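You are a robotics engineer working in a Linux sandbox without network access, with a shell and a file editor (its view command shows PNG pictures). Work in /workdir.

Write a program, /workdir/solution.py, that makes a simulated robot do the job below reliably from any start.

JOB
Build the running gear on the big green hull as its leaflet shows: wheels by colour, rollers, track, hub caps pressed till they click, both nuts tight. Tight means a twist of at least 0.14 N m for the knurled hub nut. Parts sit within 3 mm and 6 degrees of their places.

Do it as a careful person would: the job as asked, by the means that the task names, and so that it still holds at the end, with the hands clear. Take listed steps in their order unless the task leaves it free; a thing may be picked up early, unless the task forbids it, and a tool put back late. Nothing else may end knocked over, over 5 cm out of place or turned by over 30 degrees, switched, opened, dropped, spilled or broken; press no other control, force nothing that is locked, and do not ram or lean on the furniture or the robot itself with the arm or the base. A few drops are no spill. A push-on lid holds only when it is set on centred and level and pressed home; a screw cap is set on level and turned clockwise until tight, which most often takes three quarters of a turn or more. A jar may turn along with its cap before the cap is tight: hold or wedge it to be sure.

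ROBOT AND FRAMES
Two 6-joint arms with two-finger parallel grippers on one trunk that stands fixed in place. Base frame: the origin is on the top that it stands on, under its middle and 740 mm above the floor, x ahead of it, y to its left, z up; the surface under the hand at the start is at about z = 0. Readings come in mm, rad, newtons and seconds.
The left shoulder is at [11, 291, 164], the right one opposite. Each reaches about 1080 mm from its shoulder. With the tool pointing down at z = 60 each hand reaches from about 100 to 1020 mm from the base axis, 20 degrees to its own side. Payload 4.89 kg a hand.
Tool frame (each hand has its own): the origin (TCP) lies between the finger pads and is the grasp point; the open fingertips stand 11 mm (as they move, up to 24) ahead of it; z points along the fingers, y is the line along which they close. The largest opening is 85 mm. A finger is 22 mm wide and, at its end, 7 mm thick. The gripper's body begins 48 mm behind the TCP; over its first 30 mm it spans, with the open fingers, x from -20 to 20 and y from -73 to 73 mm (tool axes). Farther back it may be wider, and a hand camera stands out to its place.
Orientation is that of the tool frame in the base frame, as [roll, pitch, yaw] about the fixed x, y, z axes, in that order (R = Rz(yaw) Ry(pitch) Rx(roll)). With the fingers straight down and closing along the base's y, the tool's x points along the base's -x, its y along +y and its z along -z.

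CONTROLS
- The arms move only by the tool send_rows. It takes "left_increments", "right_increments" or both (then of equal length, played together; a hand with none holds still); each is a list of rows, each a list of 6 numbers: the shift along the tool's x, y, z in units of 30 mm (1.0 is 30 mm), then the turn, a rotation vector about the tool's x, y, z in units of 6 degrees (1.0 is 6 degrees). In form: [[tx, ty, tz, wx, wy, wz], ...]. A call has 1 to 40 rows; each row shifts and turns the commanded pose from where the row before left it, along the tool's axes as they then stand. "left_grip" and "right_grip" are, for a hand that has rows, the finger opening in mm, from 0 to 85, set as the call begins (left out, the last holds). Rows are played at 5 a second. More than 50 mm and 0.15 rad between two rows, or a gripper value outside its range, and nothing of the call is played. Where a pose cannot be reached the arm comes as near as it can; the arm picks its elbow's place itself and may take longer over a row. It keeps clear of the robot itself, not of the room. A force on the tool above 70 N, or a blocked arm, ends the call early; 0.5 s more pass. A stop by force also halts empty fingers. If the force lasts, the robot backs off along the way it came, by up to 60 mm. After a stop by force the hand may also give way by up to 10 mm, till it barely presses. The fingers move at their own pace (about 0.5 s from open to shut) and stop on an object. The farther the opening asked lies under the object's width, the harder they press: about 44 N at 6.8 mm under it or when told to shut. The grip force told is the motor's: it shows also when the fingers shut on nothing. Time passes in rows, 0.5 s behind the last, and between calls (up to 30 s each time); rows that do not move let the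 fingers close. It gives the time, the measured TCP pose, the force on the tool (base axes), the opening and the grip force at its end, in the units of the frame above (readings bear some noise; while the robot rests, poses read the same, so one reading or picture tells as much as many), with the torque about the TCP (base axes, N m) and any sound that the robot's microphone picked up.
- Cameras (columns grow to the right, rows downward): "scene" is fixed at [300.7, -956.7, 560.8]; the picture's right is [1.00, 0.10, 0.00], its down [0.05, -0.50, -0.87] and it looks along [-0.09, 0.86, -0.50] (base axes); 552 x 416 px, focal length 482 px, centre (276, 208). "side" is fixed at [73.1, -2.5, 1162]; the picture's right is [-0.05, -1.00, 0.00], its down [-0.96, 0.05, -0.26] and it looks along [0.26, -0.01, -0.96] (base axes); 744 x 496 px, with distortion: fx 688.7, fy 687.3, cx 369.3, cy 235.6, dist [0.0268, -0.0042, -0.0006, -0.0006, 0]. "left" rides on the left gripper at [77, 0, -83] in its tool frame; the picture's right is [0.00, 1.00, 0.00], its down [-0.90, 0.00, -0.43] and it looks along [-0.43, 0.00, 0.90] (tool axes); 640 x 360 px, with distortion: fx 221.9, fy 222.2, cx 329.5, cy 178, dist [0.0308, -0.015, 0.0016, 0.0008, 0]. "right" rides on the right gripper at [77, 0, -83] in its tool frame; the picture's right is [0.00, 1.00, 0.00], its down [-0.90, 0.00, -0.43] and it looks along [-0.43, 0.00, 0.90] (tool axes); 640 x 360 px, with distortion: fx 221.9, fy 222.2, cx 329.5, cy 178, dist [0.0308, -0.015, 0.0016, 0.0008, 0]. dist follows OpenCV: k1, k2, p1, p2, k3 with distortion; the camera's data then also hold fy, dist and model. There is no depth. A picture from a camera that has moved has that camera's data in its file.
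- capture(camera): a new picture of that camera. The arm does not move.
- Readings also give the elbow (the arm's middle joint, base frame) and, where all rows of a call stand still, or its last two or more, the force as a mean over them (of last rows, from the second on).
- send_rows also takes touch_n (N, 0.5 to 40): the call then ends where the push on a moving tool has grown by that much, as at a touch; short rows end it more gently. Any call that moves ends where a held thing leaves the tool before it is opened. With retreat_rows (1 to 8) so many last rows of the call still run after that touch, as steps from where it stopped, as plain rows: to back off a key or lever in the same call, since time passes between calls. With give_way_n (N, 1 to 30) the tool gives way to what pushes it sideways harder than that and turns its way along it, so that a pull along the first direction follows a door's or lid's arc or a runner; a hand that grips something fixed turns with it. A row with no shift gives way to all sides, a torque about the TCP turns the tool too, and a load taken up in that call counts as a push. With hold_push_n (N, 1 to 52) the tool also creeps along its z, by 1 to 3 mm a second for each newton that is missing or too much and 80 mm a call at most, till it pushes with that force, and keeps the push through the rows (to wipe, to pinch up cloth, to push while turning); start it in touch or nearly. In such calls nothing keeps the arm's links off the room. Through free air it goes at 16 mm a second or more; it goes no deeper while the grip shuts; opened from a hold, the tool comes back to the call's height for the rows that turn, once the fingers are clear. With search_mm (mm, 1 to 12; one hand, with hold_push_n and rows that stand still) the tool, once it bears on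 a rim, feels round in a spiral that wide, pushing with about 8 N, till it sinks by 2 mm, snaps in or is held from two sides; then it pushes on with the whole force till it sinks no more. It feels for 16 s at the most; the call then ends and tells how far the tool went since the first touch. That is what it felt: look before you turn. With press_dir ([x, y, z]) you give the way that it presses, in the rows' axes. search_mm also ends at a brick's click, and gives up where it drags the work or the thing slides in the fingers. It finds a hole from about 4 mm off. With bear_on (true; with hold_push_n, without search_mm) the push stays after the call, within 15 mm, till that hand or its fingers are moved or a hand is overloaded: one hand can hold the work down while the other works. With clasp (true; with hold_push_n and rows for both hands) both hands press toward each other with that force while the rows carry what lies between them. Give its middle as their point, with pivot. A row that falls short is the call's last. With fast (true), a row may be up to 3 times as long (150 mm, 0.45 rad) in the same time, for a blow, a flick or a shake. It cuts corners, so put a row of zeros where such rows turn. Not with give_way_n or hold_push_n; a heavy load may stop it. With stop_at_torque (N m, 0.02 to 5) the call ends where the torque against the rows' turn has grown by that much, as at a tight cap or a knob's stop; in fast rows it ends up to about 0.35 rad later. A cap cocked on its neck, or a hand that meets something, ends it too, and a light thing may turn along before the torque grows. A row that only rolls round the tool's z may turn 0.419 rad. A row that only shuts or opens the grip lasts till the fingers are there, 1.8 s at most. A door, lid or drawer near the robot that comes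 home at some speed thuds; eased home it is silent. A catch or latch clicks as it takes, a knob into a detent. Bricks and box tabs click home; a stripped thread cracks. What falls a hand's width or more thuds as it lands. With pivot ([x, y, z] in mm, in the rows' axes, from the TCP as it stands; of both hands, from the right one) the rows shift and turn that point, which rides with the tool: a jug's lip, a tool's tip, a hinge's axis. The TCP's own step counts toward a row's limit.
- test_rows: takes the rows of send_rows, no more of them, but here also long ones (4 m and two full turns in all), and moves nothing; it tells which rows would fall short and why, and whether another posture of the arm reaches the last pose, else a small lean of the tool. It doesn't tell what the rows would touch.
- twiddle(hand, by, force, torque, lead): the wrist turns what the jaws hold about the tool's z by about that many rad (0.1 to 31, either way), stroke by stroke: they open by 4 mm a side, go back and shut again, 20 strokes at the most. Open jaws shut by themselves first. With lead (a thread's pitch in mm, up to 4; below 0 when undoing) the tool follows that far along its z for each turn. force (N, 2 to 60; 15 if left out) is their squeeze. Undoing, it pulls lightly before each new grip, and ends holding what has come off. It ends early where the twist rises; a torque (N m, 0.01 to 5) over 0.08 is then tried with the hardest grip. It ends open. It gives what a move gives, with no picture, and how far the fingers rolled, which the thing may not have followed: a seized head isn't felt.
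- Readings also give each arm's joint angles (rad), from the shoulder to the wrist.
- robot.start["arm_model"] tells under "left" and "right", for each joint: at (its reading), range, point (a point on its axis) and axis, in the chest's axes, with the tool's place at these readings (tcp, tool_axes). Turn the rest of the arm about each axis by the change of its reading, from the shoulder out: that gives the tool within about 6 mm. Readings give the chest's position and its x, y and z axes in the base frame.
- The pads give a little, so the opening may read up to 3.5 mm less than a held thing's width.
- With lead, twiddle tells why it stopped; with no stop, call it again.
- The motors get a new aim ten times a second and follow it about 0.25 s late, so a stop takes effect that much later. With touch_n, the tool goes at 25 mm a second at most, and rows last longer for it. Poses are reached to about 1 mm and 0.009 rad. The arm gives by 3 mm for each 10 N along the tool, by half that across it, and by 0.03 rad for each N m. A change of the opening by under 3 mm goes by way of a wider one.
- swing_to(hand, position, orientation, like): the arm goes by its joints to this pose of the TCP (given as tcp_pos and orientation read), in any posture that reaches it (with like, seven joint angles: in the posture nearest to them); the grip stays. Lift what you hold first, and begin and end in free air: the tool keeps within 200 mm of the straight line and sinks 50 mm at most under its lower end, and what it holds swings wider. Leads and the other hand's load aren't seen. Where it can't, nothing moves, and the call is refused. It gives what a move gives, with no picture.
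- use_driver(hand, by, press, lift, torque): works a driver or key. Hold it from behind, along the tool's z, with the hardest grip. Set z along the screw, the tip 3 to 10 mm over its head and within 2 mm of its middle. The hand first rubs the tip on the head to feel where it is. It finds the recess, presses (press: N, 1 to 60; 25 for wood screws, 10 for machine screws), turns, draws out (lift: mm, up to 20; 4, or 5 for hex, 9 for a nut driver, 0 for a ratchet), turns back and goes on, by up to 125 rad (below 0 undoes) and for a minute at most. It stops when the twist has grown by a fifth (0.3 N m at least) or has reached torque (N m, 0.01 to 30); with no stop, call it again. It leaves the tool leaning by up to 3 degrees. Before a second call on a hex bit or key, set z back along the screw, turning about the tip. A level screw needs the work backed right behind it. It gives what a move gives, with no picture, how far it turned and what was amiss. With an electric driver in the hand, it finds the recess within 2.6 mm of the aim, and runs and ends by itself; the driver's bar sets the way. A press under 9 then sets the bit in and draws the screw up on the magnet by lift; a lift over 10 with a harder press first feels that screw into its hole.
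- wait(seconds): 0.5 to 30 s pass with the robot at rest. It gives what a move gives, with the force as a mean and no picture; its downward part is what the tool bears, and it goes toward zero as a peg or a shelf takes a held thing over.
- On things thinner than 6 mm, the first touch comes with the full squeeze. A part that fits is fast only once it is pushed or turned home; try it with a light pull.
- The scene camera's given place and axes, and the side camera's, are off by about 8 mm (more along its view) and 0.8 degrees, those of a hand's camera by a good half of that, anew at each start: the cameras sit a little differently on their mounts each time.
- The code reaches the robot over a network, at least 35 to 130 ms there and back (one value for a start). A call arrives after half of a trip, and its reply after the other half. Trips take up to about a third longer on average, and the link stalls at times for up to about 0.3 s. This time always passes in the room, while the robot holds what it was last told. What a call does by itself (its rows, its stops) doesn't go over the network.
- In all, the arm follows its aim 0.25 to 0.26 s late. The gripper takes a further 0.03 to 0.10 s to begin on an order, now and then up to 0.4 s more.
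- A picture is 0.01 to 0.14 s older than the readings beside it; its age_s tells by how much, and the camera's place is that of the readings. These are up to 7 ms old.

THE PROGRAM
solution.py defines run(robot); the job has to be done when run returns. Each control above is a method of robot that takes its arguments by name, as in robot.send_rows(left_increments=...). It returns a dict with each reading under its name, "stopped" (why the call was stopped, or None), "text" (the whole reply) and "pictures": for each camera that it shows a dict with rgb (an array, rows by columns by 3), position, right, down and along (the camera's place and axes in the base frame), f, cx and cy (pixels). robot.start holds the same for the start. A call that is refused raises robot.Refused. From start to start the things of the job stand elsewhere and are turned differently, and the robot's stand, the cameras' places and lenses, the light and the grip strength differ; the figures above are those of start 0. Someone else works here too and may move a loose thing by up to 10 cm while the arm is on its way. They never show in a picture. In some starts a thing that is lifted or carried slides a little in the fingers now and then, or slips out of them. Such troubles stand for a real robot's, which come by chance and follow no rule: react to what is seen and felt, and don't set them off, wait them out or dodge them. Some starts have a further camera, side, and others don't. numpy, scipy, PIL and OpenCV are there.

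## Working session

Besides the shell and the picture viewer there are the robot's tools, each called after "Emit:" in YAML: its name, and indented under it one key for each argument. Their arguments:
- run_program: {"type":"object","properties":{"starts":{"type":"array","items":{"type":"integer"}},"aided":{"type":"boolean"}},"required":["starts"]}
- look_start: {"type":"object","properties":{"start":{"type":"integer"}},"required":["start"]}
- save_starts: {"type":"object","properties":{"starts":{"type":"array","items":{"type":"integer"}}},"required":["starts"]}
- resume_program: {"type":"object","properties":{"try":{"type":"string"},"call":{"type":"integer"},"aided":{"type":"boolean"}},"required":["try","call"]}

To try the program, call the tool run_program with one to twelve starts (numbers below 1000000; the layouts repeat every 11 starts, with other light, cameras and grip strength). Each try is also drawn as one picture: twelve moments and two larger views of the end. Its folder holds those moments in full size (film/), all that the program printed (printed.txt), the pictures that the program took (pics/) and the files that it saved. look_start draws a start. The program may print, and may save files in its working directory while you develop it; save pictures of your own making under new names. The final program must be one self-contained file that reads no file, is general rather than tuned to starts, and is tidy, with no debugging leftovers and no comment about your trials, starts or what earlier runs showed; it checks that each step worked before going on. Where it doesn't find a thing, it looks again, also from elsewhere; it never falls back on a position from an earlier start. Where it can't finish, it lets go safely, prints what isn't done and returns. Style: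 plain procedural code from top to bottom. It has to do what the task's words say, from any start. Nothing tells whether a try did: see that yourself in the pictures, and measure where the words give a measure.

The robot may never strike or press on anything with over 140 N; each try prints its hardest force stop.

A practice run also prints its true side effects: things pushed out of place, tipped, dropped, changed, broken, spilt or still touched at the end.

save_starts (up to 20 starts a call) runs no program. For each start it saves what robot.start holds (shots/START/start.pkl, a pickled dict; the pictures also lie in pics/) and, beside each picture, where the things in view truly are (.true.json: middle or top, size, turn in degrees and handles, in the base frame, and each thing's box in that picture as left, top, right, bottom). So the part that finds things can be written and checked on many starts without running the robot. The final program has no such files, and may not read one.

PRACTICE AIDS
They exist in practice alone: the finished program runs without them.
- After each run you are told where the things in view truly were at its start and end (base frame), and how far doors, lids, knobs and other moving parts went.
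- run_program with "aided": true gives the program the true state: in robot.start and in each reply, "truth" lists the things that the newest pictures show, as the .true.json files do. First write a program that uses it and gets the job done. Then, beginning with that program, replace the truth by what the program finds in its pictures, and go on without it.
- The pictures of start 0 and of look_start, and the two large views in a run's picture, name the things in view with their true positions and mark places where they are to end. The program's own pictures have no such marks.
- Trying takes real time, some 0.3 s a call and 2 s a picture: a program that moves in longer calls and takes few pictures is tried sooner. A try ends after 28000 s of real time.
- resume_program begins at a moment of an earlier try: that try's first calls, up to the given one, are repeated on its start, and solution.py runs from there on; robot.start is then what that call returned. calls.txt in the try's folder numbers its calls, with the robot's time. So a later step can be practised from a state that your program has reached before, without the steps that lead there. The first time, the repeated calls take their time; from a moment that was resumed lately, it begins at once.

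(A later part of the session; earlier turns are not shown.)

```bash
        if act(job, 'send_rows', **{job['hand'] + '_increments': rows[first:first + 40]}, **options)['stopped']:
            break
    if job['held'] and gap_now(job) < WIDTH[SHAPE_OF[job['held']['kind']]] - 6:
        raise Trouble('the %s slipped out of the fingers' % job['held']['kind'])
    return job['now']['stopped']


def glide(job, goal, stride=30, grip=None, **options):
    """Moves straight to a pose near by.  Returns why it was stopped, or None."""
    return play(job, rows_along(poses_along(job['hand'], [pose_now(job), goal], stride)) + STILL, grip, **options)


def settle(job, goal, tolerance):
    """Corrects the last millimetres that the arm stands off a pose."""
    for _ in range(4):
        miss = abs(pose_now(job) - goal)
        if np.linalg.norm(miss[:2]) < tolerance and miss[2] < 1.2 and miss[3:].max() < .25:
            break
        play(job, rows_along(np.array([pose_now(job), goal])) + STILL * 2)


def set_grip(job, gap):
    play(job, STILL * 2, gap)


def ways(hand, start, goal):
    """The corners of ways from start to goal, the simplest first."""
    yield [start, goal]
    for height in (120, 230, 280, 340, 420, 500):
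        up, over = (raised(pose, max(0, height - pose[2])) for pose in (start, goal))
        yield [start, up, over, goal]
        yield [start, up, np.r_[over[:3], up[3:]], over, goal]
        yield [start, up, np.r_[up[:3], over[3:]], over, goal]
    chance = np.random.default_rng(0)
    for _ in range(60):
        height = chance.uniform(240, 520)
        up, over = (raised(pose, max(0, height - pose[2]) * chance.integers(2)) for pose in (start, goal))
        middle = np.r_[(start[:2] + goal[:2]) / 2 + chance.normal(0, 120, 2), height,
                       start[3] + (goal[3] - start[3]) * chance.uniform(), 0, 0]
        yield [start, up, middle, over, goal]


def route(job, goal, gap):
    """The poses of a free way to the goal, or None."""
    hand, start, best = job['hand'], pose_now(job), (8, None)
    for corners in ways(hand, start, goal):
        poses = poses_along(hand, corners, 16)
        room = clearance(job, hand, poses, gap, held=job['held'])
        if room[-1] < 1:
            return None
        wanted = np.minimum(25, np.minimum(*(min(room[k], 20) + .12 * np.linalg.norm(poses[:, :3] - poses[k, :3], axis=1)
                                             for k in (0, -1))))
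        lack = (wanted - room).max() + 99 * (room.min() < min(room[0], 3) - 2)
        if lack < best[0]:
            poses = poses_along(hand, corners, 40)
            if in_reach(job, poses):
                best = (lack, poses)
        if best[0] < 2:
            break
    return best[1]


def in_reach(job, poses):
    """Whether the robot itself finds that it can follow these poses."""
    picks = np.unique(np.linspace(0, len(poses) - 1, min(len(poses), 41)).round().astype(int))
    try:
        reply = job['robot'].test_rows(**{job['hand'] + '_increments': rows_along(poses[picks])})
    except job['robot'].Refused:
        return False
    return 'every row is in reach' in reply['text']


def travel(job, goal, grip=None):
    """Takes the working hand to a pose by a free way.  Returns False where there is none."""
    for _ in range(3):
        poses = route(job, goal, gap_now(job) if grip is None else grip)
        if poses is None:
            return False
        stopped = play(job, rows_along(poses) + STILL, grip)
        if stopped:
            raise Trouble('the arm was stopped on its way: %s' % stopped)
        if abs(pose_now(job) - goal).max() < 12:
            glide(job, goal)
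            return True
    return False


def look(job):
    """A view from the working hand's camera."""
    hand = job['hand']
    picture = job['robot'].capture(camera=hand)['pictures'][hand]
    view = make_view(picture, job['now'], hand, job['mounts'].get(hand, np.zeros(6)))
    if job['held']:
        view['arms'].append(placed(view['pose'][None], load_balls(job['held']) + [0, 0, 0, 5])[0])
    return mounted(view, view['mount'])


def park(job, hand):
    job['hand'], rest = hand, rest_pose(job, hand)
    if abs(pose_now(job) - rest).max() > 30 and not travel(job, rest):
        raise Trouble('the %s arm finds no way out of the work' % hand)


E
cat > dev/p5_job.py <<'E'
# ---------------------------------------------------------------- looking round

def tour(job, centre, offsets):
    """Views from those of the poses round a centre that the hand can get to."""
    views = []
    for offset in offsets:
        if travel(job, np.r_[centre[:2], 0, 0, 0, 0] + offset, 85):
            views.append(look(job))
    return views


def find_hull(job):
    """Finds the hull from high above, and again from straight over it."""
    for y in (-320, -560, -80):
        for view in tour(job, (440, y), [(0, 0, 420, 0, 10, 0)]):
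            guess, match = spot_hull(view)
            for view in tour(job, guess, [(85, 0, 400, 0, 10, 0)] * int(match > .3)):
                hull, match = spot_hull(view)
                hull, share = fit_hull(dict(job, hull=hull), [view], (6, 4, 2))
                if match > .4 and share > .4:
                    job['hull'], job['bench'] = hull, hull if job['bench'] is None else job['bench']
                    return
    raise Trouble('the green hull was not found')


def calibration_tour(job, centre, more=()):
    """Measures how the working hand's camera sits, and returns the views taken for it."""
    views = []
    for height in (0, 40):
        views += tour(job, centre, np.array(CALIBRATION_POSES + list(more)) + [0, 0, height, 0, 0, 0])
        mount = calibrate(views)
        if mount is not None:
            job['mounts'][job['hand']] = mount
            return [mounted(view, mount) for view in views]
    raise Trouble('the %s camera could not be calibrated' % job['hand'])


def survey(job):
    """Finds the hull, calibrates the right camera and maps the loose parts."""
    park(job, 'left')
    job['hand'] = 'right'
    find_hull(job)
    park(job, 'left')
    job['hand'] = 'right'
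    views = calibration_tour(job, job['hull'], TABLE_POSES)
    job['hull'] = fit_hull(job, views, (4, 2))[0]
    job['hull'] = job['bench'] = fit_hull(job, [view for view in views if view['pose'][2] < 290], (2, 1.5))[0]
    for view in views:
        note_parts(job, view)


def take_hand(job, hand):
    """Makes this the working hand, with the other one out of its way."""
    if hand != job['hand']:
        park(job, OTHER[hand])
        job['hand'] = hand
    if hand not in job['mounts']:
        calibration_tour(job, job['hull'] + [-20, 270, 0])


def worth(thing):
    return thing['match'] - thing['range'] / 1500


def forget(job, thing):
    job['loose'] = [other for other in job['loose'] if other is not thing]


def is_gone(plan, thing):
    """Whether the plan shows bare table where the thing should be."""
    posts = np.array(posts_of(thing))
    if thing['kind'] == 'track':
        points = np.c_[posts[:, :2], posts[:, 4] / 2]
    else:
        points = circle_edge(thing['at'] + [0, 0, posts[-1, 4] / 2], 4, np.arange(12.))[:, :3]
    odd, free = (sample(plan[key], plan_cells(plan, points)[None])[0] for key in ('odd', 'free'))
    return (free > .9).sum() >= min(len(points), 30) and odd[free > .9].mean() < .2


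def note_parts(job, view):
    """Brings the map of the loose parts up to date with a view, and returns the round parts that it shows."""
    plan = table_plan(job, view)
    if plan is None:
        return []
    job['loose'] = [thing for thing in job['loose'] if not is_gone(plan, thing)]
    parts = see_parts(plan)
    for part in parts:
        known = [thing for thing in job['loose'] if thing['kind'] != 'track' and overlap(thing, part)]
        if all(worth(part) > worth(thing) for thing in known):
            for thing in known:
                forget(job, thing)
            job['loose'].append(part)
    kinds = [thing['kind'] for thing in job['loose'] + [job['held']] if thing] + [step[0] for step in job['fitted']]
    if 'track' not in kinds and view['place'][2] > 180:
        track = see_track(plan)
        if track:
            job['loose'].append(measure(job, track, [view])[0])
    return parts


def search_table(job, kind):
    """Looks over the table from one place after another until a part of this kind shows."""
    take_hand(job, 'right')
    for offset in TABLE_POSES + MORE_TABLE_POSES:
        for view in tour(job, job['bench'], [offset]):
            note_parts(job, view)
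        if any(thing['kind'] == kind for thing in job['loose']):
            return
    raise Trouble('no %s was found' % kind)


# ---------------------------------------------------------------- picking up

def all_of(*values):
    """Every combination of the values, one to a row."""
    return np.stack(np.meshgrid(*values, indexing='ij'), -1).reshape(-1, len(values)).astype(float)


def grasp_poses(thing, choices):
    """The poses that grip a thing for choices of yaw, pitch, roll and offset along the fingers' width."""
    shape, (yaw, pitch, roll, offset) = SHAPE_OF[thing['kind']], choices.T
    poses = np.c_[np.zeros((len(choices), 3)), choices[:, :3]]
    ahead = np.c_[np.cos(np.radians(yaw)), np.sin(np.radians(yaw)), 0 * yaw]
    tips = thing['at'] + ahead * (offset - 7 * np.clip(pitch / 20, -1, 1))[:, None]
    tips[:, 2] += FINGERTIP_HEIGHT[shape] + 11 * abs(np.sin(np.radians(pitch)))
    tips[:, 2] += (WIDTH[shape] / 2 + 4) * abs(np.sin(np.radians(roll)))
    poses[:, :3] = tips - fingertip(WIDTH[shape]) * tool_axes(poses)[:, :, 2]
    return poses


def way_out(job, hand, pose, gap, skip=None):
    """The straight line, up or back along the fingers, with most room: its direction, its length and that room."""
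    best, lengths = (None, None, -99), np.arange(0, 260, 12.)
    back = -tool_axes(pose)[:, 2]
    for direction in (back, unit(back + [0, 0, 1]), np.array([0, 0, 1.]))[:1 + 2 * any(pose[4:])]:
        room = clearance(job, hand, pose + lengths[:, None] * np.r_[direction, 0, 0, 0], gap, skip)
        ends = np.nonzero((room > 22) & (lengths >= HOVER))[0]
        if len(ends) and room[:ends[0]].min() > best[2] + 1:
            best = (np.r_[direction, 0, 0, 0], lengths[ends[0]], room[:ends[0]].min())
    return best


def best_grasp(job, thing, hand, pitches, rolls, spare):
    """Of these tilts of the hand, the grasp with most room and least tilt, or None."""
    is_track, mirror = thing['kind'] == 'track', 1 if hand == 'right' else -1
    yaws = thing['yaw'] + 90 + 180 * np.arange(-3, 3) if is_track else mirror * np.arange(-180, 250, 10)
    choices = all_of(yaws, pitches, rolls, np.arange(-90, 91, 15) if is_track else [0])
    poses, gap = grasp_poses(thing, choices), min(85, WIDTH[SHAPE_OF[thing['kind']]] + spare)
    room = np.concatenate([clearance(job, hand, part, gap, thing) for part in np.array_split(poses, len(poses) // 200 + 1)])
    cost = abs(choices) @ [.01, .08, .1, .05] + .05 * np.maximum(-choices[:, 1], 0)
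    merit, best = np.minimum(room, 14) - cost, None
    for k in np.argsort(-merit)[:60]:
        if room[k] < 1 or best and merit[k] <= best['merit']:
            continue
        direction, length, least = way_out(job, hand, poses[k], gap, thing)
        if least > 1 and (not best or min(least, 14) - cost[k] > best['merit']):
            best = dict(thing=thing, hand=hand, choice=choices[k], gap=gap, direction=direction, length=length,
                        room=least, merit=min(least, 14) - cost[k])
    return best


def plan_grasp(job, things):
    """The easiest grasp of any of these things."""
    grasps = []
    for hand, pitches, rolls, spare, enough in GRASP_STYLES:
        for thing in things:
            grasp = best_grasp(job, thing, hand, pitches, [0] if thing['kind'] == 'track' else rolls, spare)
            if grasp and grasp['room'] >= enough:
                return grasp
            grasps += [grasp] if grasp else []
    return max(grasps, key=lambda grasp: grasp['room'], default=None)


def inspect_track(job, track):
    """The track measured from straight above with the whole of it in the picture, or None if it is not there."""
    for pitch, height in ((25, 130), (25, 200), (10, 260)):
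        for yaw in sorted(track['yaw'] + 180 * np.arange(-2, 3), key=lambda yaw: abs(yaw - 30))[:2]:
            pose = np.array([0, 0, height, yaw, pitch, 0.])
            pose[:2] = track['at'][:2] - (tool_axes(pose) @ CAMERA_PLACE)[:2]
            if travel(job, pose, 85):
                view = look(job)
                forget(job, track)
                note_parts(job, view)
                for found in [thing for thing in job['loose'] if thing['kind'] == 'track']:
                    return found if np.linalg.norm(found['at'] - track['at']) < 30 else None
                return None
    return track


def confirm(job, thing):
    """The thing as the camera shows it from just above, or None if it is no longer there."""
    view = look(job)
    if thing['kind'] == 'track':
        seen, share = measure(job, thing, [view], (2, 1.5))
        return thing if share > .5 and abs(seen['at'] - thing['at']).max() < 2.5 else None
    parts = [part for part in note_parts(job, view) if overlap(part, thing) and part['match'] > .7]
    seen, share = measure(job, parts[0] if parts else thing, [view])
    job['loose'] = [other for other in job['loose'] if other['kind'] == 'track' or not overlap(other, thing)]
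    if not parts and share < .6:
        return None
    job['loose'].append(seen)
    return seen if seen['kind'] == thing['kind'] and np.linalg.norm(seen['at'] - thing['at']) < 6 else None


def reach_for(job, kind):
    """Brings a hand over a part of this kind and returns the grasp, with the part as seen from there."""
    for _ in range(8):
        if not any(thing['kind'] == kind for thing in job['loose']):
            search_table(job, kind)
        things = sorted((thing for thing in job['loose'] if thing['kind'] == kind), key=lambda thing: -worth(thing))
        if kind == 'track':
            take_hand(job, 'right')
            things = [inspect_track(job, things[0])]
            if not things[0]:
                continue
        grasp = plan_grasp(job, things)
        if not grasp:
            raise Trouble('there is no room to grip the %s' % kind)
        take_hand(job, grasp['hand'])
        pose = grasp_poses(grasp['thing'], grasp['choice'][None])[0]
        if not travel(job, pose + grasp['length'] * grasp['direction'], grasp['gap']):
            raise Trouble('there is no way to the %s' % kind)
        if grasp['length'] > HOVER and glide(job, pose + HOVER * grasp['direction'], 10, touch_n=6):
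            glide(job, pose + grasp['length'] * grasp['direction'], 10)
            raise Trouble('the hand met something on its way to the %s' % kind)
        seen = confirm(job, grasp['thing'])
        if seen:
            return dict(grasp, thing=seen)
        glide(job, pose + grasp['length'] * grasp['direction'], 15)
    raise Trouble('no %s was where it had been seen' % kind)


def pick_up(job, kind):
    grasp = reach_for(job, kind)
    thing, width = grasp['thing'], WIDTH[SHAPE_OF[kind]]
    pose = grasp_poses(thing, grasp['choice'][None])[0]
    clear = pose + grasp['length'] * grasp['direction']
    settle(job, pose + HOVER * grasp['direction'], 1.2)
    if glide(job, pose, 10, touch_n=6):
        glide(job, clear, 15)
        raise Trouble('the fingers met something above the %s' % kind)
    settle(job, pose, .8)
    pose = pose_now(job)
    set_grip(job, 0)
    forget(job, thing)
    if abs(gap_now(job) - width) > 3:
        set_grip(job, grasp['gap'])
        glide(job, clear, 15)
        raise Trouble('the fingers did not close on the %s' % kind)
    job['held'] = dict(kind=kind, source=thing, pose=pose_in_hand(thing, pose, grasp['choice']))
    dev(job, 'shut', grasp=grasp)
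    glide(job, clear, 15)


def pose_in_hand(thing, pose, choice):
    """The tool's pose in the frame of a thing that the fingers have just centred and squared."""
    yaw = 90 * np.sign(wrap(pose[3] - thing['yaw'])) if thing['kind'] == 'track' else 0
    if choice[2]:
        return grasp_poses(dict(thing, at=np.zeros(3)), choice[None] * [0, 1, 0, 0])[0]
    along = to_frame(np.r_[thing['at'][:2], pose[3]], pose[:3])[0]
    place = to_base(np.array([0, 0, yaw]), [along, 0, pose[2] - thing['at'][2]])
    return np.r_[place, yaw, pose[4], 0]


# ---------------------------------------------------------------- putting down and fitting

def pose_for(held, at, yaw):
    """The tool's pose that stands the held thing upright at this place, turned by this yaw."""
    return np.r_[to_base(np.r_[at[:2], yaw], held['pose'][:3]) + [0, 0, at[2]], held['pose'][3:] + [yaw, 0, 0]]


def plan_turn(job, target, enough):
    """The yaw of the held thing at which the hand has most room to set it at the target, or None."""
    held, hand = job['held'], job['hand']
    yaws = target['yaw'] + 360 * np.arange(-1, 2) if held['kind'] == 'track' else np.arange(-240, 241, 10.)
    poses, gap = np.array([pose_for(held, target['at'], yaw) for yaw in yaws]), gap_now(job) + RELEASE
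    room = np.min([clearance(job, hand, raised(poses, height), min(gap, 85)) for height in (0, 20, 45)], axis=0)
    merit = np.minimum(room, 10) - abs(poses[:, 3] - pose_now(job)[3]) / 90 - abs(poses[:, 3] - 20) / 60
    if held['kind'] == 'nut':
        merit -= abs(poses[:, 3] - NUT_YAW * (1 if hand == 'right' else -1)) / 5
    return yaws[merit.argmax()] if room[merit.argmax()] > enough else None


def free_spots(job):
    """Places on the open table that the right hand reaches upright, the nearest first."""
    spots = to_base(job['bench'], all_of(np.arange(-260, -80, 20), np.arange(-380, 400, 20), [0]))
    posts = np.reshape([post for thing in job['loose'] for post in posts_of(thing)], (-1, 5))
    spots = spots[furniture_distance(job, spots) > 60]
    spots = spots[post_distance(posts, spots) > 45] if len(posts) else spots
    spots = spots[clearance(job, 'right', np.c_[spots + [0, 0, 30], 0 * spots], 60) > 15]
    return spots[np.argsort(np.linalg.norm(spots - pose_now(job)[:3], axis=1))]


def foot_height(job):
    return pose_now(job)[2] - job['held']['pose'][2]


def lower(job, depth, touch, stride=5):
    """Goes straight down until the push has grown by touch newtons.  Returns whether it did."""
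    return bool(glide(job, raised(pose_now(job), -depth), stride, touch_n=touch))


def let_go(job):
    job['held'] = None
    set_grip(job, gap_now(job) + RELEASE)
    glide(job, raised(pose_now(job), 45), 15)


def put_down(job):
    """Stands the held thing on the open table."""
    held = job['held']
    targets = [held['source']] if held['kind'] == 'track' else [dict(held['source'], at=at) for at in free_spots(job)[:60]]
    for target in targets:
        yaw = plan_turn(job, target, 4)
        if yaw is not None and travel(job, raised(pose_for(held, target['at'], yaw), 35)):
            lower(job, 45, 3)
            let_go(job)
            job['loose'].append(target)
            return
    raise Trouble('there is no room to put the %s down' % held['kind'])


def check_over_hull(job):
    """Measures the hull and the thing in the fingers in one picture."""
    view, held = look(job), job['held']
    hull, share = fit_hull(job, [view], (3, 1.5, 1.5))
    view = mounted(dict(view, arms=view['arms'][:-1]), view['mount'])
    pose, met = fit_held(held, view, [1, .3, .3, .2 if held['kind'] == 'track' else .001, .3, .001], (3, 1.5, 1.5))
    dev(job, 'over', dhull=hull - job['hull'], share=share, dheld=pose - held['pose'], met=met)
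    if share > .35:
        job['hull'] = hull
    if met > .5 and held['kind'] != 'track':
        held['pose'] = pose


def push(job, force, rows, **options):
    """Presses straight down with a steady force."""
    return play(job, rows, hold_push_n=force, press_dir=(-tool_axes(pose_now(job))[2]).tolist(), **options)


def slide_on(job, home, tip):
    """Slides a wheel or a roller down its pin, feeling for the hole if it stands on the tip."""
    lower(job, foot_height(job) - home + 3, 5)
    dev(job, 'touch', foot=foot_height(job))
    if foot_height(job) > tip - 5:
        push(job, 8, STILL * 2, search_mm=4)
        if foot_height(job) > home + 1.5:
            lower(job, foot_height(job) - home + 3, 6)
        dev(job, 'search', foot=foot_height(job))
    return foot_height(job) < home + 2


def lay_track(job, home):
    lower(job, foot_height(job) - WHEEL_TOP + 6, 2.5, 1.5)
    dev(job, 'touch', foot=foot_height(job))
    if foot_height(job) < WHEEL_TOP - 4:
        lower(job, foot_height(job) - home + 3, 4, 3)
        dev(job, 'down', foot=foot_height(job))
    return foot_height(job) < home + 2


def press_cap(job, home):
    job['heard'] = ''
    lower(job, foot_height(job) - home + 3, 4, 3)
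    dev(job, 'touch', foot=foot_height(job))
    if foot_height(job) > home + 3:
        push(job, 8, STILL * 2, search_mm=4)
        dev(job, 'search', foot=foot_height(job))
    for force in (18, 28):
        if 'snap' not in job['heard'] and foot_height(job) < home + 3.5:
            push(job, force, STILL * 5)
            dev(job, 'push', foot=foot_height(job))
    return 'snap' in job['heard']


def start_nut(job, home):
    """Turns the nut onto the thread and tries it with a light pull."""
    lower(job, foot_height(job) - home, 4, 3)
    dev(job, 'touch', foot=foot_height(job))
    axis = (-job['held']['pose'][:3] @ tool_axes(job['held']['pose'])).tolist()
    push(job, 4, [[0, 0, 0, 0, 0, 2.5]] * 14, pivot=axis)
    dev(job, 'turned', foot=foot_height(job))
    pose = pose_now(job)
    play(job, rows_along(np.array([pose, raised(pose, 4)])) + STILL * 3)
    dev(job, 'pull', foot=foot_height(job))
    return job['now'][job['hand'] + '_ft_force'][2] < -3.5


def tighten_nut(job, target):
    glide(job, raised(pose_now(job), -2))
    height = pose_now(job)[2]
    job['held'] = None
    set_grip(job, WIDTH['nut'] + RELEASE)
    settle(job, np.r_[target['at'][:2], height, NUT_YAW * (1 if job['hand'] == 'right' else -1) - 90, 0, 0], .6)
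    for _ in range(4):
        reply = act(job, 'twiddle', hand=job['hand'], by=30, force=15, torque=.2, lead=1)
        dev(job, 'twiddle', text=reply['text'][:400])
        if 'rose to the torque asked for' in reply['text']:
            return True
    return False


def fit_part(job, step):
    """Sets the held part on its place and lets go of it there."""
    kind, _, home = step
    held, tip = job['held'], PIN_TOP if kind == 'roller' else AXLE_TOP
    yaw = plan_turn(job, at_home(job, step), .5)
    if yaw is None or not travel(job, raised(pose_for(held, at_home(job, step)['at'], yaw), AXLE_TOP + 15 - home)):
        raise Trouble('there is no way to the place of the %s' % kind)
    for _ in range(3):
        check_over_hull(job)
        target = at_home(job, step)
        yaw += wrap(target['yaw'] - yaw) if kind == 'track' else 0
        seat = pose_for(held, target['at'], yaw)
        glide(job, raised(seat, tip + 5 - home), 10)
        settle(job, raised(seat, tip + 5 - home), .5)
        dev(job, 'set', miss=pose_now(job) - raised(seat, tip + 5 - home))
        if kind == 'nut':
            done = start_nut(job, home) and tighten_nut(job, target)
        elif kind == 'cap':
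            done = press_cap(job, home)
        elif kind == 'track':
            done = lay_track(job, home)
        else:
            done = slide_on(job, home, tip)
        if done:
            dev(job, 'done', miss=pose_now(job) - seat)
            let_go(job)
            return
        glide(job, np.r_[pose_now(job)[:2], seat[2] + AXLE_TOP + 15 - home, pose_now(job)[3:]], 10)
        glide(job, raised(seat, AXLE_TOP + 15 - home))
    raise Trouble('the %s did not go on' % kind)


def can_fit(job, step, grasp_tilt):
    return grasp_tilt <= (2 if step[0] == 'nut' else 32) and plan_turn(job, at_home(job, step), 1) is not None


def do_step(job, step):
    for _ in range(6):
        try:
            pick_up(job, step[0])
            if abs(pose_now(job)[5]) < 3 and can_fit(job, step, abs(pose_now(job)[4])):
                fit_part(job, step)
                job['fitted'].append(step)
                dev(job, 'left')
                return
            put_down(job)
        except Trouble as trouble:
            print('Trying again: %s.' % trouble)
            dev(job, 'trouble')
            recover(job)
    raise Trouble('the %s could not be fitted' % step[0])


def recover(job):
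    if job['held'] and gap_now(job) < WIDTH[SHAPE_OF[job['held']['kind']]] - 6:
        job['held'] = None
    if job['held']:
        put_down(job)


def run(robot):
    job = dict(robot=robot, now=robot.start, hand='right', heard='', mounts={}, hull=None, bench=None, fitted=[],
               loose=[], held=None)
    try:
        survey(job)
        for step in STEPS:
            do_step(job, step)
    except Trouble as trouble:
        print('Stopped: %s.' % trouble)
    park(job, job['hand'])
    left = [step[0] for step in STEPS if step not in job['fitted']]
    print('Not fitted: %s.' % ', '.join(left) if left else 'The running gear is built.')
E
python3 - <<'E'
s=open('/workdir/dev/p1_head.py').read()
s=s.replace('''

class Trouble''','''
# Where the camera looks from, counted from the hull.
CALIBRATION_POSES = [(30, 60, 270, -75, 0, 0), (40, 0, 280, -35, -10, 0), (40, 0, 270, 0, 0, 25), (70, 0, 330, 0, -25, 0),
                     (40, 0, 270, 0, 0, -25), (40, 0, 280, 35, -10, 0), (30, -60, 270, 75, 0, 0),
                     (60, -135, 220, 0, 10, 0), (60, 0, 220, 0, 10, 0), (60, 135, 220, 0, 10, 0)]
TABLE_POSES = [(30, 250, 330, 0, -20, 0), (30, 320, 300, 0, 10, 0), (-100, 300, 300, 0, 10, 0), (-60, 0, 300, 0, 20, 0),
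               (60, -300, 300, 0, 10, 0), (100, -280, 300, 0, -10, 0)]
MORE_TABLE_POSES = [(110, -120, 260, 90, 0, 0), (110, 120, 260, -90, 0, 0), (-150, -150, 220, 60, 20, 0),
                    (-150, 150, 220, 0, 20, 0), (100, 350, 220, 60, -10, 0), (150, -320, 220, 0, -10, 0)]

# Ways to grip, the easiest first: hand, pitches, rolls, opening beyond the part's width, room that is enough.
GRASP_STYLES = [('right', [0], [0], 18, 8), ('right', range(-20, 31, 10), [0], 14, 7), ('left', [0], [0], 18, 8),
                ('right', range(-45, 56, 5), [0], 10, 6), ('left', range(-40, 51, 10), [0], 10, 6),
                ('right', range(-30, 41, 10), [-30, -20, -10, 10, 20, 30], 10, 4),
                ('left', range(-30, 41, 10), [-30, -20, -10, 10, 20, 30], 10, 4)]
HOVER = 60
RELEASE = 8
NUT_YAW = 130


class Trouble''')
open('/workdir/dev/p1_head.py','w').write(s)
E
cat > dev/x_dev.py <<'E'


# ================= development only
import pickle, time, traceback, copy
np.set_printoptions(precision=1, suppress=True, linewidth=200)
LOG, TEXT, JOB = [], [], {}


def state(job):
    return copy.deepcopy({k: v for k, v in job.items() if k not in ('robot', 'now')})


def plain(r):
    return {k: v for k, v in r.items() if k not in ('pictures', 'arm_model')}


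def dev(job, tag, **k):
    h = job['hand']; r = job['now']
    if 'grasp' in k:
        g = k['grasp']; k = dict(at=g['thing']['at'][:2], choice=g['choice'], room=g['room'], len=g['length'], hand=g['hand'])
    TEXT.append('c%d t%.0f %d %s %s F%s M%s g%.1f %s %s' % (JOB['n'], r['time'], len(job['fitted']), (job['held'] or {}).get('kind', ''), tag, r[h + '_ft_force'], r[h + '_moment'], r[h + '_finger_gap'],
                ' '.join('%s=%s' % (a, '%.2f' % b if isinstance(b, float) else b) for a, b in k.items()), r.get('heard', '')))
    if tag in ('shut', 'left', 'trouble'):
        JOB['tag'] = tag; look(job)


class Spy:
    def __init__(self, robot):
        self.robot, self.start, self.Refused = robot, robot.start, robot.Refused

    def __getattr__(self, name):
        def call(**k):
            r = getattr(self.robot, name)(**k); JOB['n'] += 1
            if name == 'capture':
                pic = dict(r['pictures'][k['camera']]); pic['rgb'] = cv2.imencode('.png', pic['rgb'])[1]
                job = JOB['job']; tag = JOB.pop('tag', None) or [f.name for f in traceback.extract_stack() if f.name not in ('look', 'call', 'tour', 'dev')][-1]
                LOG.append(dict(tag=tag, hand=k['camera'], pic=pic, r=plain(job['now']), job=state(job), n=JOB['n'], truth=r.get('truth')))
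            elif name == 'test_rows':
                if 'every row is in reach' not in r['text']: TEXT.append('c%d test: %s' % (JOB['n'], r['text'][:300]))
            else:
                extra = {a: b for a, b in r.items() if not a.startswith(('left', 'right', 'chest', 'truth', 'pict', 'text', 'time', 'stopped', 'arm_m'))}
                if extra or r['stopped'] and 'touch_n' not in k: TEXT.append('c%d   ! %s %s' % (JOB['n'], r['stopped'], extra))
                JOB.setdefault('calls', []).append((JOB['n'], name, k, plain(r)))
            return r
        return call


def act(job, control, _act=act, **k):
    JOB['job'] = job
    return _act(job, control, **k)


def print(*a, _print=print):
    TEXT.append('>>> ' + ' '.join(map(str, a))); _print(*a)


def run(robot, _run=run):
    JOB['n'] = 0; t = time.time()
    try:
        _run(Spy(robot))
    except Exception:
        print(traceback.format_exc()[-1500:])
    finally:
        TEXT.append('real %.0f cpu %.0f' % (time.time() - t, time.process_time()))
        pickle.dump(LOG, open('log.pkl', 'wb')); pickle.dump(JOB.get('calls'), open('calls.pkl', 'wb')); open('log.txt', 'w').write('\n'.join(TEXT) + '\n')
E
cat > dev/build.sh <<'E'
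#!/bin/bash
# build.sh dev|final
cd /workdir
if [ "$1" = final ]; then cat dev/p[0-9]_*.py | grep -v '^ *dev(job' > solution.py; else cat dev/p[0-9]_*.py dev/x_dev.py $2 > solution.py; fi
python3 -c "import ast;ast.parse(open('solution.py').read())" && wc -l solution.py
E
chmod +x dev/build.sh && dev/build.sh dev
cat > dev/off.py <<'E'
import sys,time,pickle,glob; sys.path.insert(0,'/workdir/dev')
exec(''.join(open(f).read() for f in sorted(glob.glob('/workdir/dev/p[0-9]_*.py'))))
from truth import *
np.set_printoptions(precision=2,suppress=True,linewidth=170)
K={'road':'wheel','idle':'idler','toot':'drive wheel','retu':'roller','hub ':'cap','moul':'track'}
def load(run):
    L=pickle.load(open(run+'/log.pkl','rb'))
    for l in L:
        if l['pic']['rgb'].ndim<3: l['pic']['rgb']=cv2.imdecode(l['pic']['rgb'],1)
    return L
def view_of(l,mount=None):
    h=l.get('hand','right');return dict(make_view(l['pic'],l['r'],h,l['job']['mounts'].get(h,np.zeros(6)) if mount is None else mount),tag=l['tag'])
def views_of(run,mount=None): return [view_of(l,mount) for l in load(run)]
def mkjob(i,loose=False):
    job=dict(hull=np.array([383.,Y[i],0]),bench=np.array([383.,Y[i],0]),fitted=[],loose=[],hand=None,held=None)
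    if loose:
        col=iter(['dark wheel','green wheel','tan wheel']*2)
        job['loose']=[dict(kind=K[t['name'][:4]] if t['name'][:4]!='road' else next(col),at=np.r_[t['centre'][:2],0.],yaw=t['yaw']+90) for t in things(i)]
    return job
def draw(view,edges,sc=3):
    a=cv2.resize(view['rgb'][:,:,::-1],None,fx=sc,fy=sc,interpolation=2)
    for u in project(view,edges[:,:3]): cv2.circle(a,tuple(np.int32((u+.5)*sc)),1,(0,0,255),-1)
    return a[::-1,::-1].copy()
M=pickle.load(open('/workdir/dev/mounts.pkl','rb'))
E
sed -i "s/    im=L\[i\]\['pic'\]\['rgb'\]\[::-1/    im=L[i]['pic']['rgb'];im=(im if im.ndim==3 else cv2.imdecode(im,1))[::-1/" dev/lg.py
cat > dev/t20.py <<'E'
exec(open('dev/off.py').read())
from multiprocessing import Pool
def one(i):
    job=mkjob(i,1);out=''
    for th in job['loose']:
        t=time.time();g=plan_grasp(job,[th]);t=time.time()-t
        if not g or g['hand']=='left' or any(g['choice'][1:]) or g['length']>60: out+='%d %s %s %s %.1fs\n'%(i,th['kind'],th['at'][:2]-job['hull'][:2],g and (g['hand'],g['choice'],round(float(g['room']),1),float(g['length']),g['direction'][:3]),t)
    return out
if __name__=='__main__': print(''.join(Pool(2).map(one,range(11))).replace('array',''))
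E
time OMP_NUM_THREADS=1 python3 dev/t20.py
```

```text
1444 solution.py
0 dark wheel [-46. 441.] ('right', ([200.,   0.,   0.,   0.]), 13.5, 84.0, ([-0., -0.,  1.])) 0.1s
0 green wheel [-243.  241.] ('right', ([ 0., 10.,  0.,  0.]), 41.8, 60.0, ([ 0.17, -0.  ,  0.98])) 0.8s
0 dark wheel [124. 157.] ('right', ([-20., -20., -10.,   0.]), 2.7, 132.0, ([-0.26,  0.28,  0.93])) 2.7s
0 tan wheel [-218.  383.] ('right', ([ 90., -45.,   0.,   0.]), 9.5, 60.0, ([-0.  , -0.71,  0.71])) 0.5s
0 idler [ 62. 275.] ('right', ([0., 0., 0., 0.]), 18.3, 72.0, ([-0., -0.,  1.])) 0.0s
0 drive wheel [208. 352.] ('right', ([130.,  30.,   0.,   0.]), 29.1, 60.0, ([0., 0., 1.])) 0.1s
0 roller [  97. -138.] None 2.3s
0 cap [-201. -225.] ('right', ([20., 30.,  0.,  0.]), 15.8, 60.0, ([0.47, 0.17, 0.87])) 0.1s
0 cap [-152. -263.] ('right', ([ 0., 20.,  0.,  0.]), 15.0, 60.0, ([ 0.34, -0.  ,  0.94])) 0.1s
0 cap [-113. -288.] ('right', ([ 0., 10.,  0.,  0.]), 17.6, 60.0, ([ 0.17, -0.  ,  0.98])) 0.1s
1 dark wheel [-209.  257.] ('right', ([50., 10.,  0.,  0.]), 20.1, 60.0, ([0.11, 0.13, 0.98])) 0.1s
1 dark wheel [ 34. 262.] ('right', ([40.,  0.,  0.,  0.]), 16.6, 72.0, ([-0., -0.,  1.])) 0.0s
1 green wheel [-30. 250.] ('right', ([60.,  0.,  0.,  0.]), 13.5, 108.0, ([-0., -0.,  1.])) 0.0s
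1 idler [164. 263.] ('right', ([60., 30.,  0.,  0.]), 16.1, 60.0, ([0.25, 0.43, 0.87])) 0.2s
1 track [-143.    2.] ('right', ([ 89.,   0.,   0., -90.]), 20.3, 60.0, ([-0., -0.,  1.])) 0.0s
1 cap [-228. -118.] ('right', ([ 0., 10.,  0.,  0.]), 20.6, 60.0, ([ 0.17, -0.  ,  0.98])) 0.1s
2 green wheel [-113.  259.] ('right', ([0., 0., 0., 0.]), 14.5, 120.0, ([-0., -0.,  1.])) 0.0s
2 dark wheel [ 49. 273.] ('right', ([0., 0., 0., 0.]), 16.0, 84.0, ([-0., -0.,  1.])) 0.0s
2 tan wheel [-213.  272.] ('right', ([-30.,  30.,   0.,   0.]), 14.5, 60.0, ([ 0.43, -0.25,  0.87])) 0.2s
2 idler [239. 274.] ('right', ([130.,  50.,   0.,   0.]), 9.5, 60.0, ([0., 0., 1.])) 0.4s
2 drive wheel [229. 345.] ('left', ([0., 0., 0., 0.]), 14.5, 60.0, ([-0., -0.,  1.])) 0.2s
2 roller [ 112. -197.] ('right', ([-110.,   40.,    0.,    0.]), 10.1, 60.0, ([-0.22, -0.6 ,  0.77])) 0.6s
2 cap [-150. -217.] ('right', ([ 0., 10.,  0.,  0.]), 25.8, 60.0, ([ 0.17, -0.  ,  0.98])) 0.1s
2 cap [ -98. -300.] ('right', ([ 0., 10.,  0.,  0.]), 38.6, 60.0, ([ 0.17, -0.  ,  0.98])) 0.1s
2 cap [-192. -346.] ('right', ([20., 30.,  0.,  0.]), 17.9, 60.0, ([0.47, 0.17, 0.87])) 0.1s
3 dark wheel [ 45. 263.] ('right', ([30.,  0.,  0.,  0.]), 16.6, 96.0, ([-0., -0.,  1.])) 0.0s
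3 tan wheel [-197.  348.] ('right', ([0., 0., 0., 0.]), 19.2, 96.0, ([-0., -0.,  1.])) 0.0s
3 idler [179. 292.] ('right', ([-50.,   0.,   0.,   0.]), 8.3, 84.0, ([-0., -0.,  1.])) 0.0s
3 roller [  54. -247.] ('right', ([-110.,    0.,    0.,    0.]), 15.1, 72.0, ([-0., -0.,  1.])) 0.0s
3 roller [   2. -252.] ('right', ([40.,  0.,  0.,  0.]), 14.5, 108.0, ([-0., -0.,  1.])) 0.0s
3 track [-208.   14.] ('right', ([84.,  0.,  0., 15.]), 25.1, 60.0, ([-0., -0.,  1.])) 0.0s
3 cap [-104. -235.] ('right', ([ 0., 10.,  0.,  0.]), 34.9, 60.0, ([0.09, 0.  , 1.  ])) 0.1s
3 cap [-161. -216.] ('right', ([ 0., 20.,  0.,  0.]), 14.4, 60.0, ([ 0.34, -0.  ,  0.94])) 0.1s
3 cap [-129.  -99.] ('right', ([ 0., 10.,  0.,  0.]), 31.1, 60.0, ([ 0.17, -0.  ,  0.98])) 0.1s
4 dark wheel [ 48. 271.] ('right', ([0., 0., 0., 0.]), 14.0, 84.0, ([-0., -0.,  1.])) 0.0s
4 idler [253. 304.] ('left', ([-40.,   0.,   0.,   0.]), 17.7, 60.0, ([-0., -0.,  1.])) 0.2s
4 drive wheel [192. 392.] ('right', ([  0., -20.,   0.,   0.]), 14.5, 60.0, ([-0.34, -0.  ,  0.94])) 0.1s
4 roller [ 133. -164.] ('right', ([  0., -30.,  30.,   0.]), 9.1, 120.0, ([-0.23, -0.27,  0.94])) 1.7s
4 cap [-218. -175.] ('right', ([20., 40.,  0.,  0.]), 14.8, 60.0, ([0.6 , 0.22, 0.77])) 0.2s
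4 cap [-263. -319.] ('right', ([-30.,  30.,   0.,   0.]), 25.0, 60.0, ([ 0.43, -0.25,  0.87])) 0.1s
4 cap [-106. -243.] ('right', ([ 0., 10.,  0.,  0.]), 23.3, 60.0, ([ 0.17, -0.  ,  0.98])) 0.1s
5 green wheel [-189.  266.] ('right', ([0., 0., 0., 0.]), 21.4, 72.0, ([-0., -0.,  1.])) 0.0s
5 dark wheel [117. 257.] ('right', ([90.,  0.,  0.,  0.]), 13.2, 120.0, ([-0., -0.,  1.])) 0.0s
5 idler [265. 274.] ('right', ([120.,  50.,   0.,   0.]), 14.8, 60.0, ([0., 0., 1.])) 0.4s
5 drive wheel [162. 384.] ('right', ([  0., -10.,   0.,   0.]), 15.0, 60.0, ([-0.17, -0.  ,  0.98])) 0.1s
5 roller [ 120. -201.] ('right', ([-120.,   55.,    0.,    0.]), 10.4, 60.0, ([-0.41, -0.71,  0.57])) 0.6s
5 cap [-113. -228.] ('right', ([ 0., 10.,  0.,  0.]), 24.9, 60.0, ([ 0.17, -0.  ,  0.98])) 0.1s
5 cap [-195. -261.] ('right', ([30., 30.,  0.,  0.]), 19.0, 60.0, ([0.43, 0.25, 0.87])) 0.1s
6 green wheel [-273.  187.] ('right', ([ 0., 10.,  0.,  0.]), 23.9, 60.0, ([ 0.17, -0.  ,  0.98])) 0.1s
6 tan wheel [-162.  333.] ('right', ([110., -20.,   0.,   0.]), 14.2, 60.0, ([ 0.12, -0.32,  0.94])) 0.1s
6 idler [211. 280.] ('right', ([140.,  30.,   0.,   0.]), 12.0, 60.0, ([-0.38,  0.32,  0.87])) 0.1s
6 roller [ 113. -204.] ('right', ([-110.,   30.,    0.,    0.]), 9.9, 60.0, ([-0.17, -0.47,  0.87])) 0.2s
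6 roller [  59. -254.] ('right', ([-20.,   0.,   0.,   0.]), 13.9, 108.0, ([-0., -0.,  1.])) 0.0s
6 cap [-213. -141.] ('right', ([50., 10.,  0.,  0.]), 18.8, 60.0, ([0.11, 0.13, 0.98])) 0.1s
6 cap [-119. -217.] ('right', ([ 0., 10.,  0.,  0.]), 15.9, 60.0, ([ 0.17, -0.  ,  0.98])) 0.1s
6 cap [-135. -282.] ('right', ([ 0., 20.,  0.,  0.]), 31.3, 60.0, ([ 0.34, -0.  ,  0.94])) 0.1s
6 cap [-157. -198.] ('right', ([ 0., 20.,  0.,  0.]), 21.8, 60.0, ([ 0.34, -0.  ,  0.94])) 0.1s
7 green wheel [-167.  270.] ('right', ([0., 0., 0., 0.]), 20.4, 84.0, ([-0., -0.,  1.])) 0.0s
7 dark wheel [131. 164.] ('right', ([  0., -30., -30.,   0.]), 5.3, 120.0, ([-0.23,  0.27,  0.94])) 1.6s
7 tan wheel [-256.  325.] ('right', ([-40.,  30.,   0.,   0.]), 17.3, 60.0, ([ 0.38, -0.32,  0.87])) 0.2s
7 drive wheel [206. 313.] ('right', ([150.,  30.,   0.,   0.]), 18.4, 60.0, ([-0.43,  0.25,  0.87])) 0.1s
7 roller [   9. -241.] ('right', ([-80.,  30.,   0.,   0.]), 15.2, 60.0, ([ 0.09, -0.49,  0.87])) 0.2s
7 track [-103.    1.] ('right', ([88.,  0.,  0.,  0.]), 14.4, 108.0, ([-0., -0.,  1.])) 0.0s
7 cap [-177. -177.] ('right', ([40., 10.,  0.,  0.]), 20.9, 60.0, ([0.13, 0.11, 0.98])) 0.1s
7 cap [-133. -322.] ('right', ([ 0., 20.,  0.,  0.]), 32.8, 60.0, ([ 0.34, -0.  ,  0.94])) 0.1s
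7 cap [-206. -319.] ('right', ([20., 30.,  0.,  0.]), 11.8, 60.0, ([0.47, 0.17, 0.87])) 0.1s
7 cap [-122. -254.] ('right', ([ 0., 10.,  0.,  0.]), 22.0, 60.0, ([ 0.17, -0.  ,  0.98])) 0.1s
8 green wheel [-193.  226.] ('right', ([20., 20.,  0.,  0.]), 14.2, 60.0, ([0.32, 0.12, 0.94])) 0.1s
8 track [-110.   38.] ('right', ([ 89.,   0.,   0., -90.]), 21.6, 60.0, ([-0., -0.,  1.])) 0.0s
9 green wheel [-30. 263.] ('right', ([-10.,   0.,   0.,   0.]), 14.4, 72.0, ([-0., -0.,  1.])) 0.0s
9 idler [295. 263.] ('right', ([140.,  35.,   0.,   0.]), 10.4, 60.0, ([-0.44,  0.37,  0.82])) 0.5s
9 roller [  12. -275.] ('right', ([0., 0., 0., 0.]), 15.0, 72.0, ([-0., -0.,  1.])) 0.0s
9 track [-152.   19.] ('right', ([ 86., -20.,   0., -15.]), 24.4, 60.0, ([-0.02, -0.34,  0.94])) 0.1s
9 cap [ -69. -109.] ('right', ([  0., -10.,   0.,   0.]), 17.1, 60.0, ([-0.17, -0.  ,  0.98])) 0.2s
10 dark wheel [-43. 369.] ('right', ([10.,  0.,  0.,  0.]), 15.5, 84.0, ([-0., -0.,  1.])) 0.0s
10 green wheel [-319.  214.] ('right', ([30., 20.,  0.,  0.]), 16.1, 60.0, ([0.3 , 0.17, 0.94])) 0.1s
10 tan wheel [-54. 453.] ('right', ([200., -10.,   0.,   0.]), 11.6, 60.0, ([0., 0., 1.])) 0.1s
10 tan wheel [-246.  277.] ('right', ([-10.,  10.,   0.,   0.]), 15.4, 108.0, ([ 0.17, -0.03,  0.98])) 0.8s
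10 idler [149. 268.] ('right', ([-20., -10.,   0.,   0.]), 13.0, 84.0, ([-0.16,  0.06,  0.98])) 0.2s
10 drive wheel [194. 339.] ('right', ([  0., -20.,   0.,   0.]), 14.6, 60.0, ([-0.34, -0.  ,  0.94])) 0.1s
10 roller [ 127. -172.] ('right', ([-10., -20.,  30.,   0.]), 6.7, 120.0, ([-0.38, -0.44,  0.81])) 1.7s
10 cap [-108. -300.] ('right', ([ 0., 10.,  0.,  0.]), 36.6, 60.0, ([ 0.17, -0.  ,  0.98])) 0.1s
10 cap [ -65. -128.] ('right', ([  0., -10.,   0.,   0.]), 13.1, 60.0, ([-0.17, -0.  ,  0.98])) 0.2s

real	0m13.900s
user	0m22.429s
sys	0m1.844s
```

Emit:
run_program:
  starts: [3]

```text
start 3: the program ran to its end; ended at 1201 s after 799 calls; force stops 0; side effects: none; picture: runs/010_start3/film.png
truly, at the start (base frame, mm): road wheel middle [484.0, 120.0, 10.0], turned 138.0 degrees; road wheel middle [284.0, -18.0, 10.0], turned 129.0 degrees; road wheel middle [380.0, 125.0, 10.0], turned -103.0 degrees; road wheel middle [428.0, 48.0, 10.0], turned -12.0 degrees; road wheel middle [264.0, 84.0, 10.0], turned -108.0 degrees; road wheel middle [186.0, 133.0, 10.0], turned -162.0 degrees; idler wheel middle [562.0, 77.0, 10.0], turned -130.0 degrees; toothed drive wheel middle [488.0, 202.0, 10.0], turned -131.0 degrees; return roller middle [437.0, -462.0, 10.0], turned -74.0 degrees; return roller middle [385.0, -467.0, 10.0], turned -72.0 degrees; return roller middle [501.0, -597.0, 10.0], turned 71.0 degrees; moulded track middle [175.0, -201.0, 9.0], turned 84.0 degrees; hub cap middle [279.0, -450.0, 6.0], turned 27.0 degrees; hub cap middle [222.0, -431.0, 6.0], turned -14.0 degrees; hub cap middle [370.0, -548.0, 6.0], turned -149.0 degrees; hub cap middle [254.0, -314.0, 6.0], turned 72.0 degrees
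truly, at the end (base frame, mm): road wheel middle [382.0, -88.0, 162.0], turned 162.0 degrees; road wheel middle [382.0, -139.0, 162.0], turned 176.0 degrees; road wheel middle [382.0, -190.0, 162.0], turned -153.0 degrees; road wheel middle [382.0, -241.0, 162.0], turned 9.0 degrees; road wheel middle [382.0, -292.0, 162.0], turned -160.0 degrees; road wheel middle [382.0, -344.0, 162.0], turned -111.0 degrees; idler wheel middle [404.0, -42.0, 162.0], turned -63.0 degrees; toothed drive wheel middle [404.0, -389.0, 162.0], turned -150.0 degrees; return roller middle [413.0, -215.0, 162.0], turned 36.0 degrees; return roller middle [413.0, -318.0, 162.0], turned -13.0 degrees; return roller middle [413.0, -114.0, 162.0], turned 71.0 degrees; moulded track middle [175.0, -201.0, 9.0], turned 84.0 degrees; hub cap middle [279.0, -450.0, 6.0], turned 27.0 degrees; hub cap middle [222.0, -431.0, 6.0], turned -14.0 degrees; hub cap middle [370.0, -548.0, 6.0], turned -149.0 degrees; hub cap middle [254.0, -314.0, 6.0], turned 72.0 degrees
Trying again: the idler slipped out of the fingers.
Trying again: no track was where it had been seen.
Trying again: no track was where it had been seen.
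Trying again: no track was where it had been seen.
Trying again: no track was where it had been seen.
Trying again: no track was where it had been seen.
Trying again: no track was where it had been seen.
Stopped: the track could not be fitted.
Not fitted: track, cap, cap, cap, cap, cap, cap, nut, nut.
```

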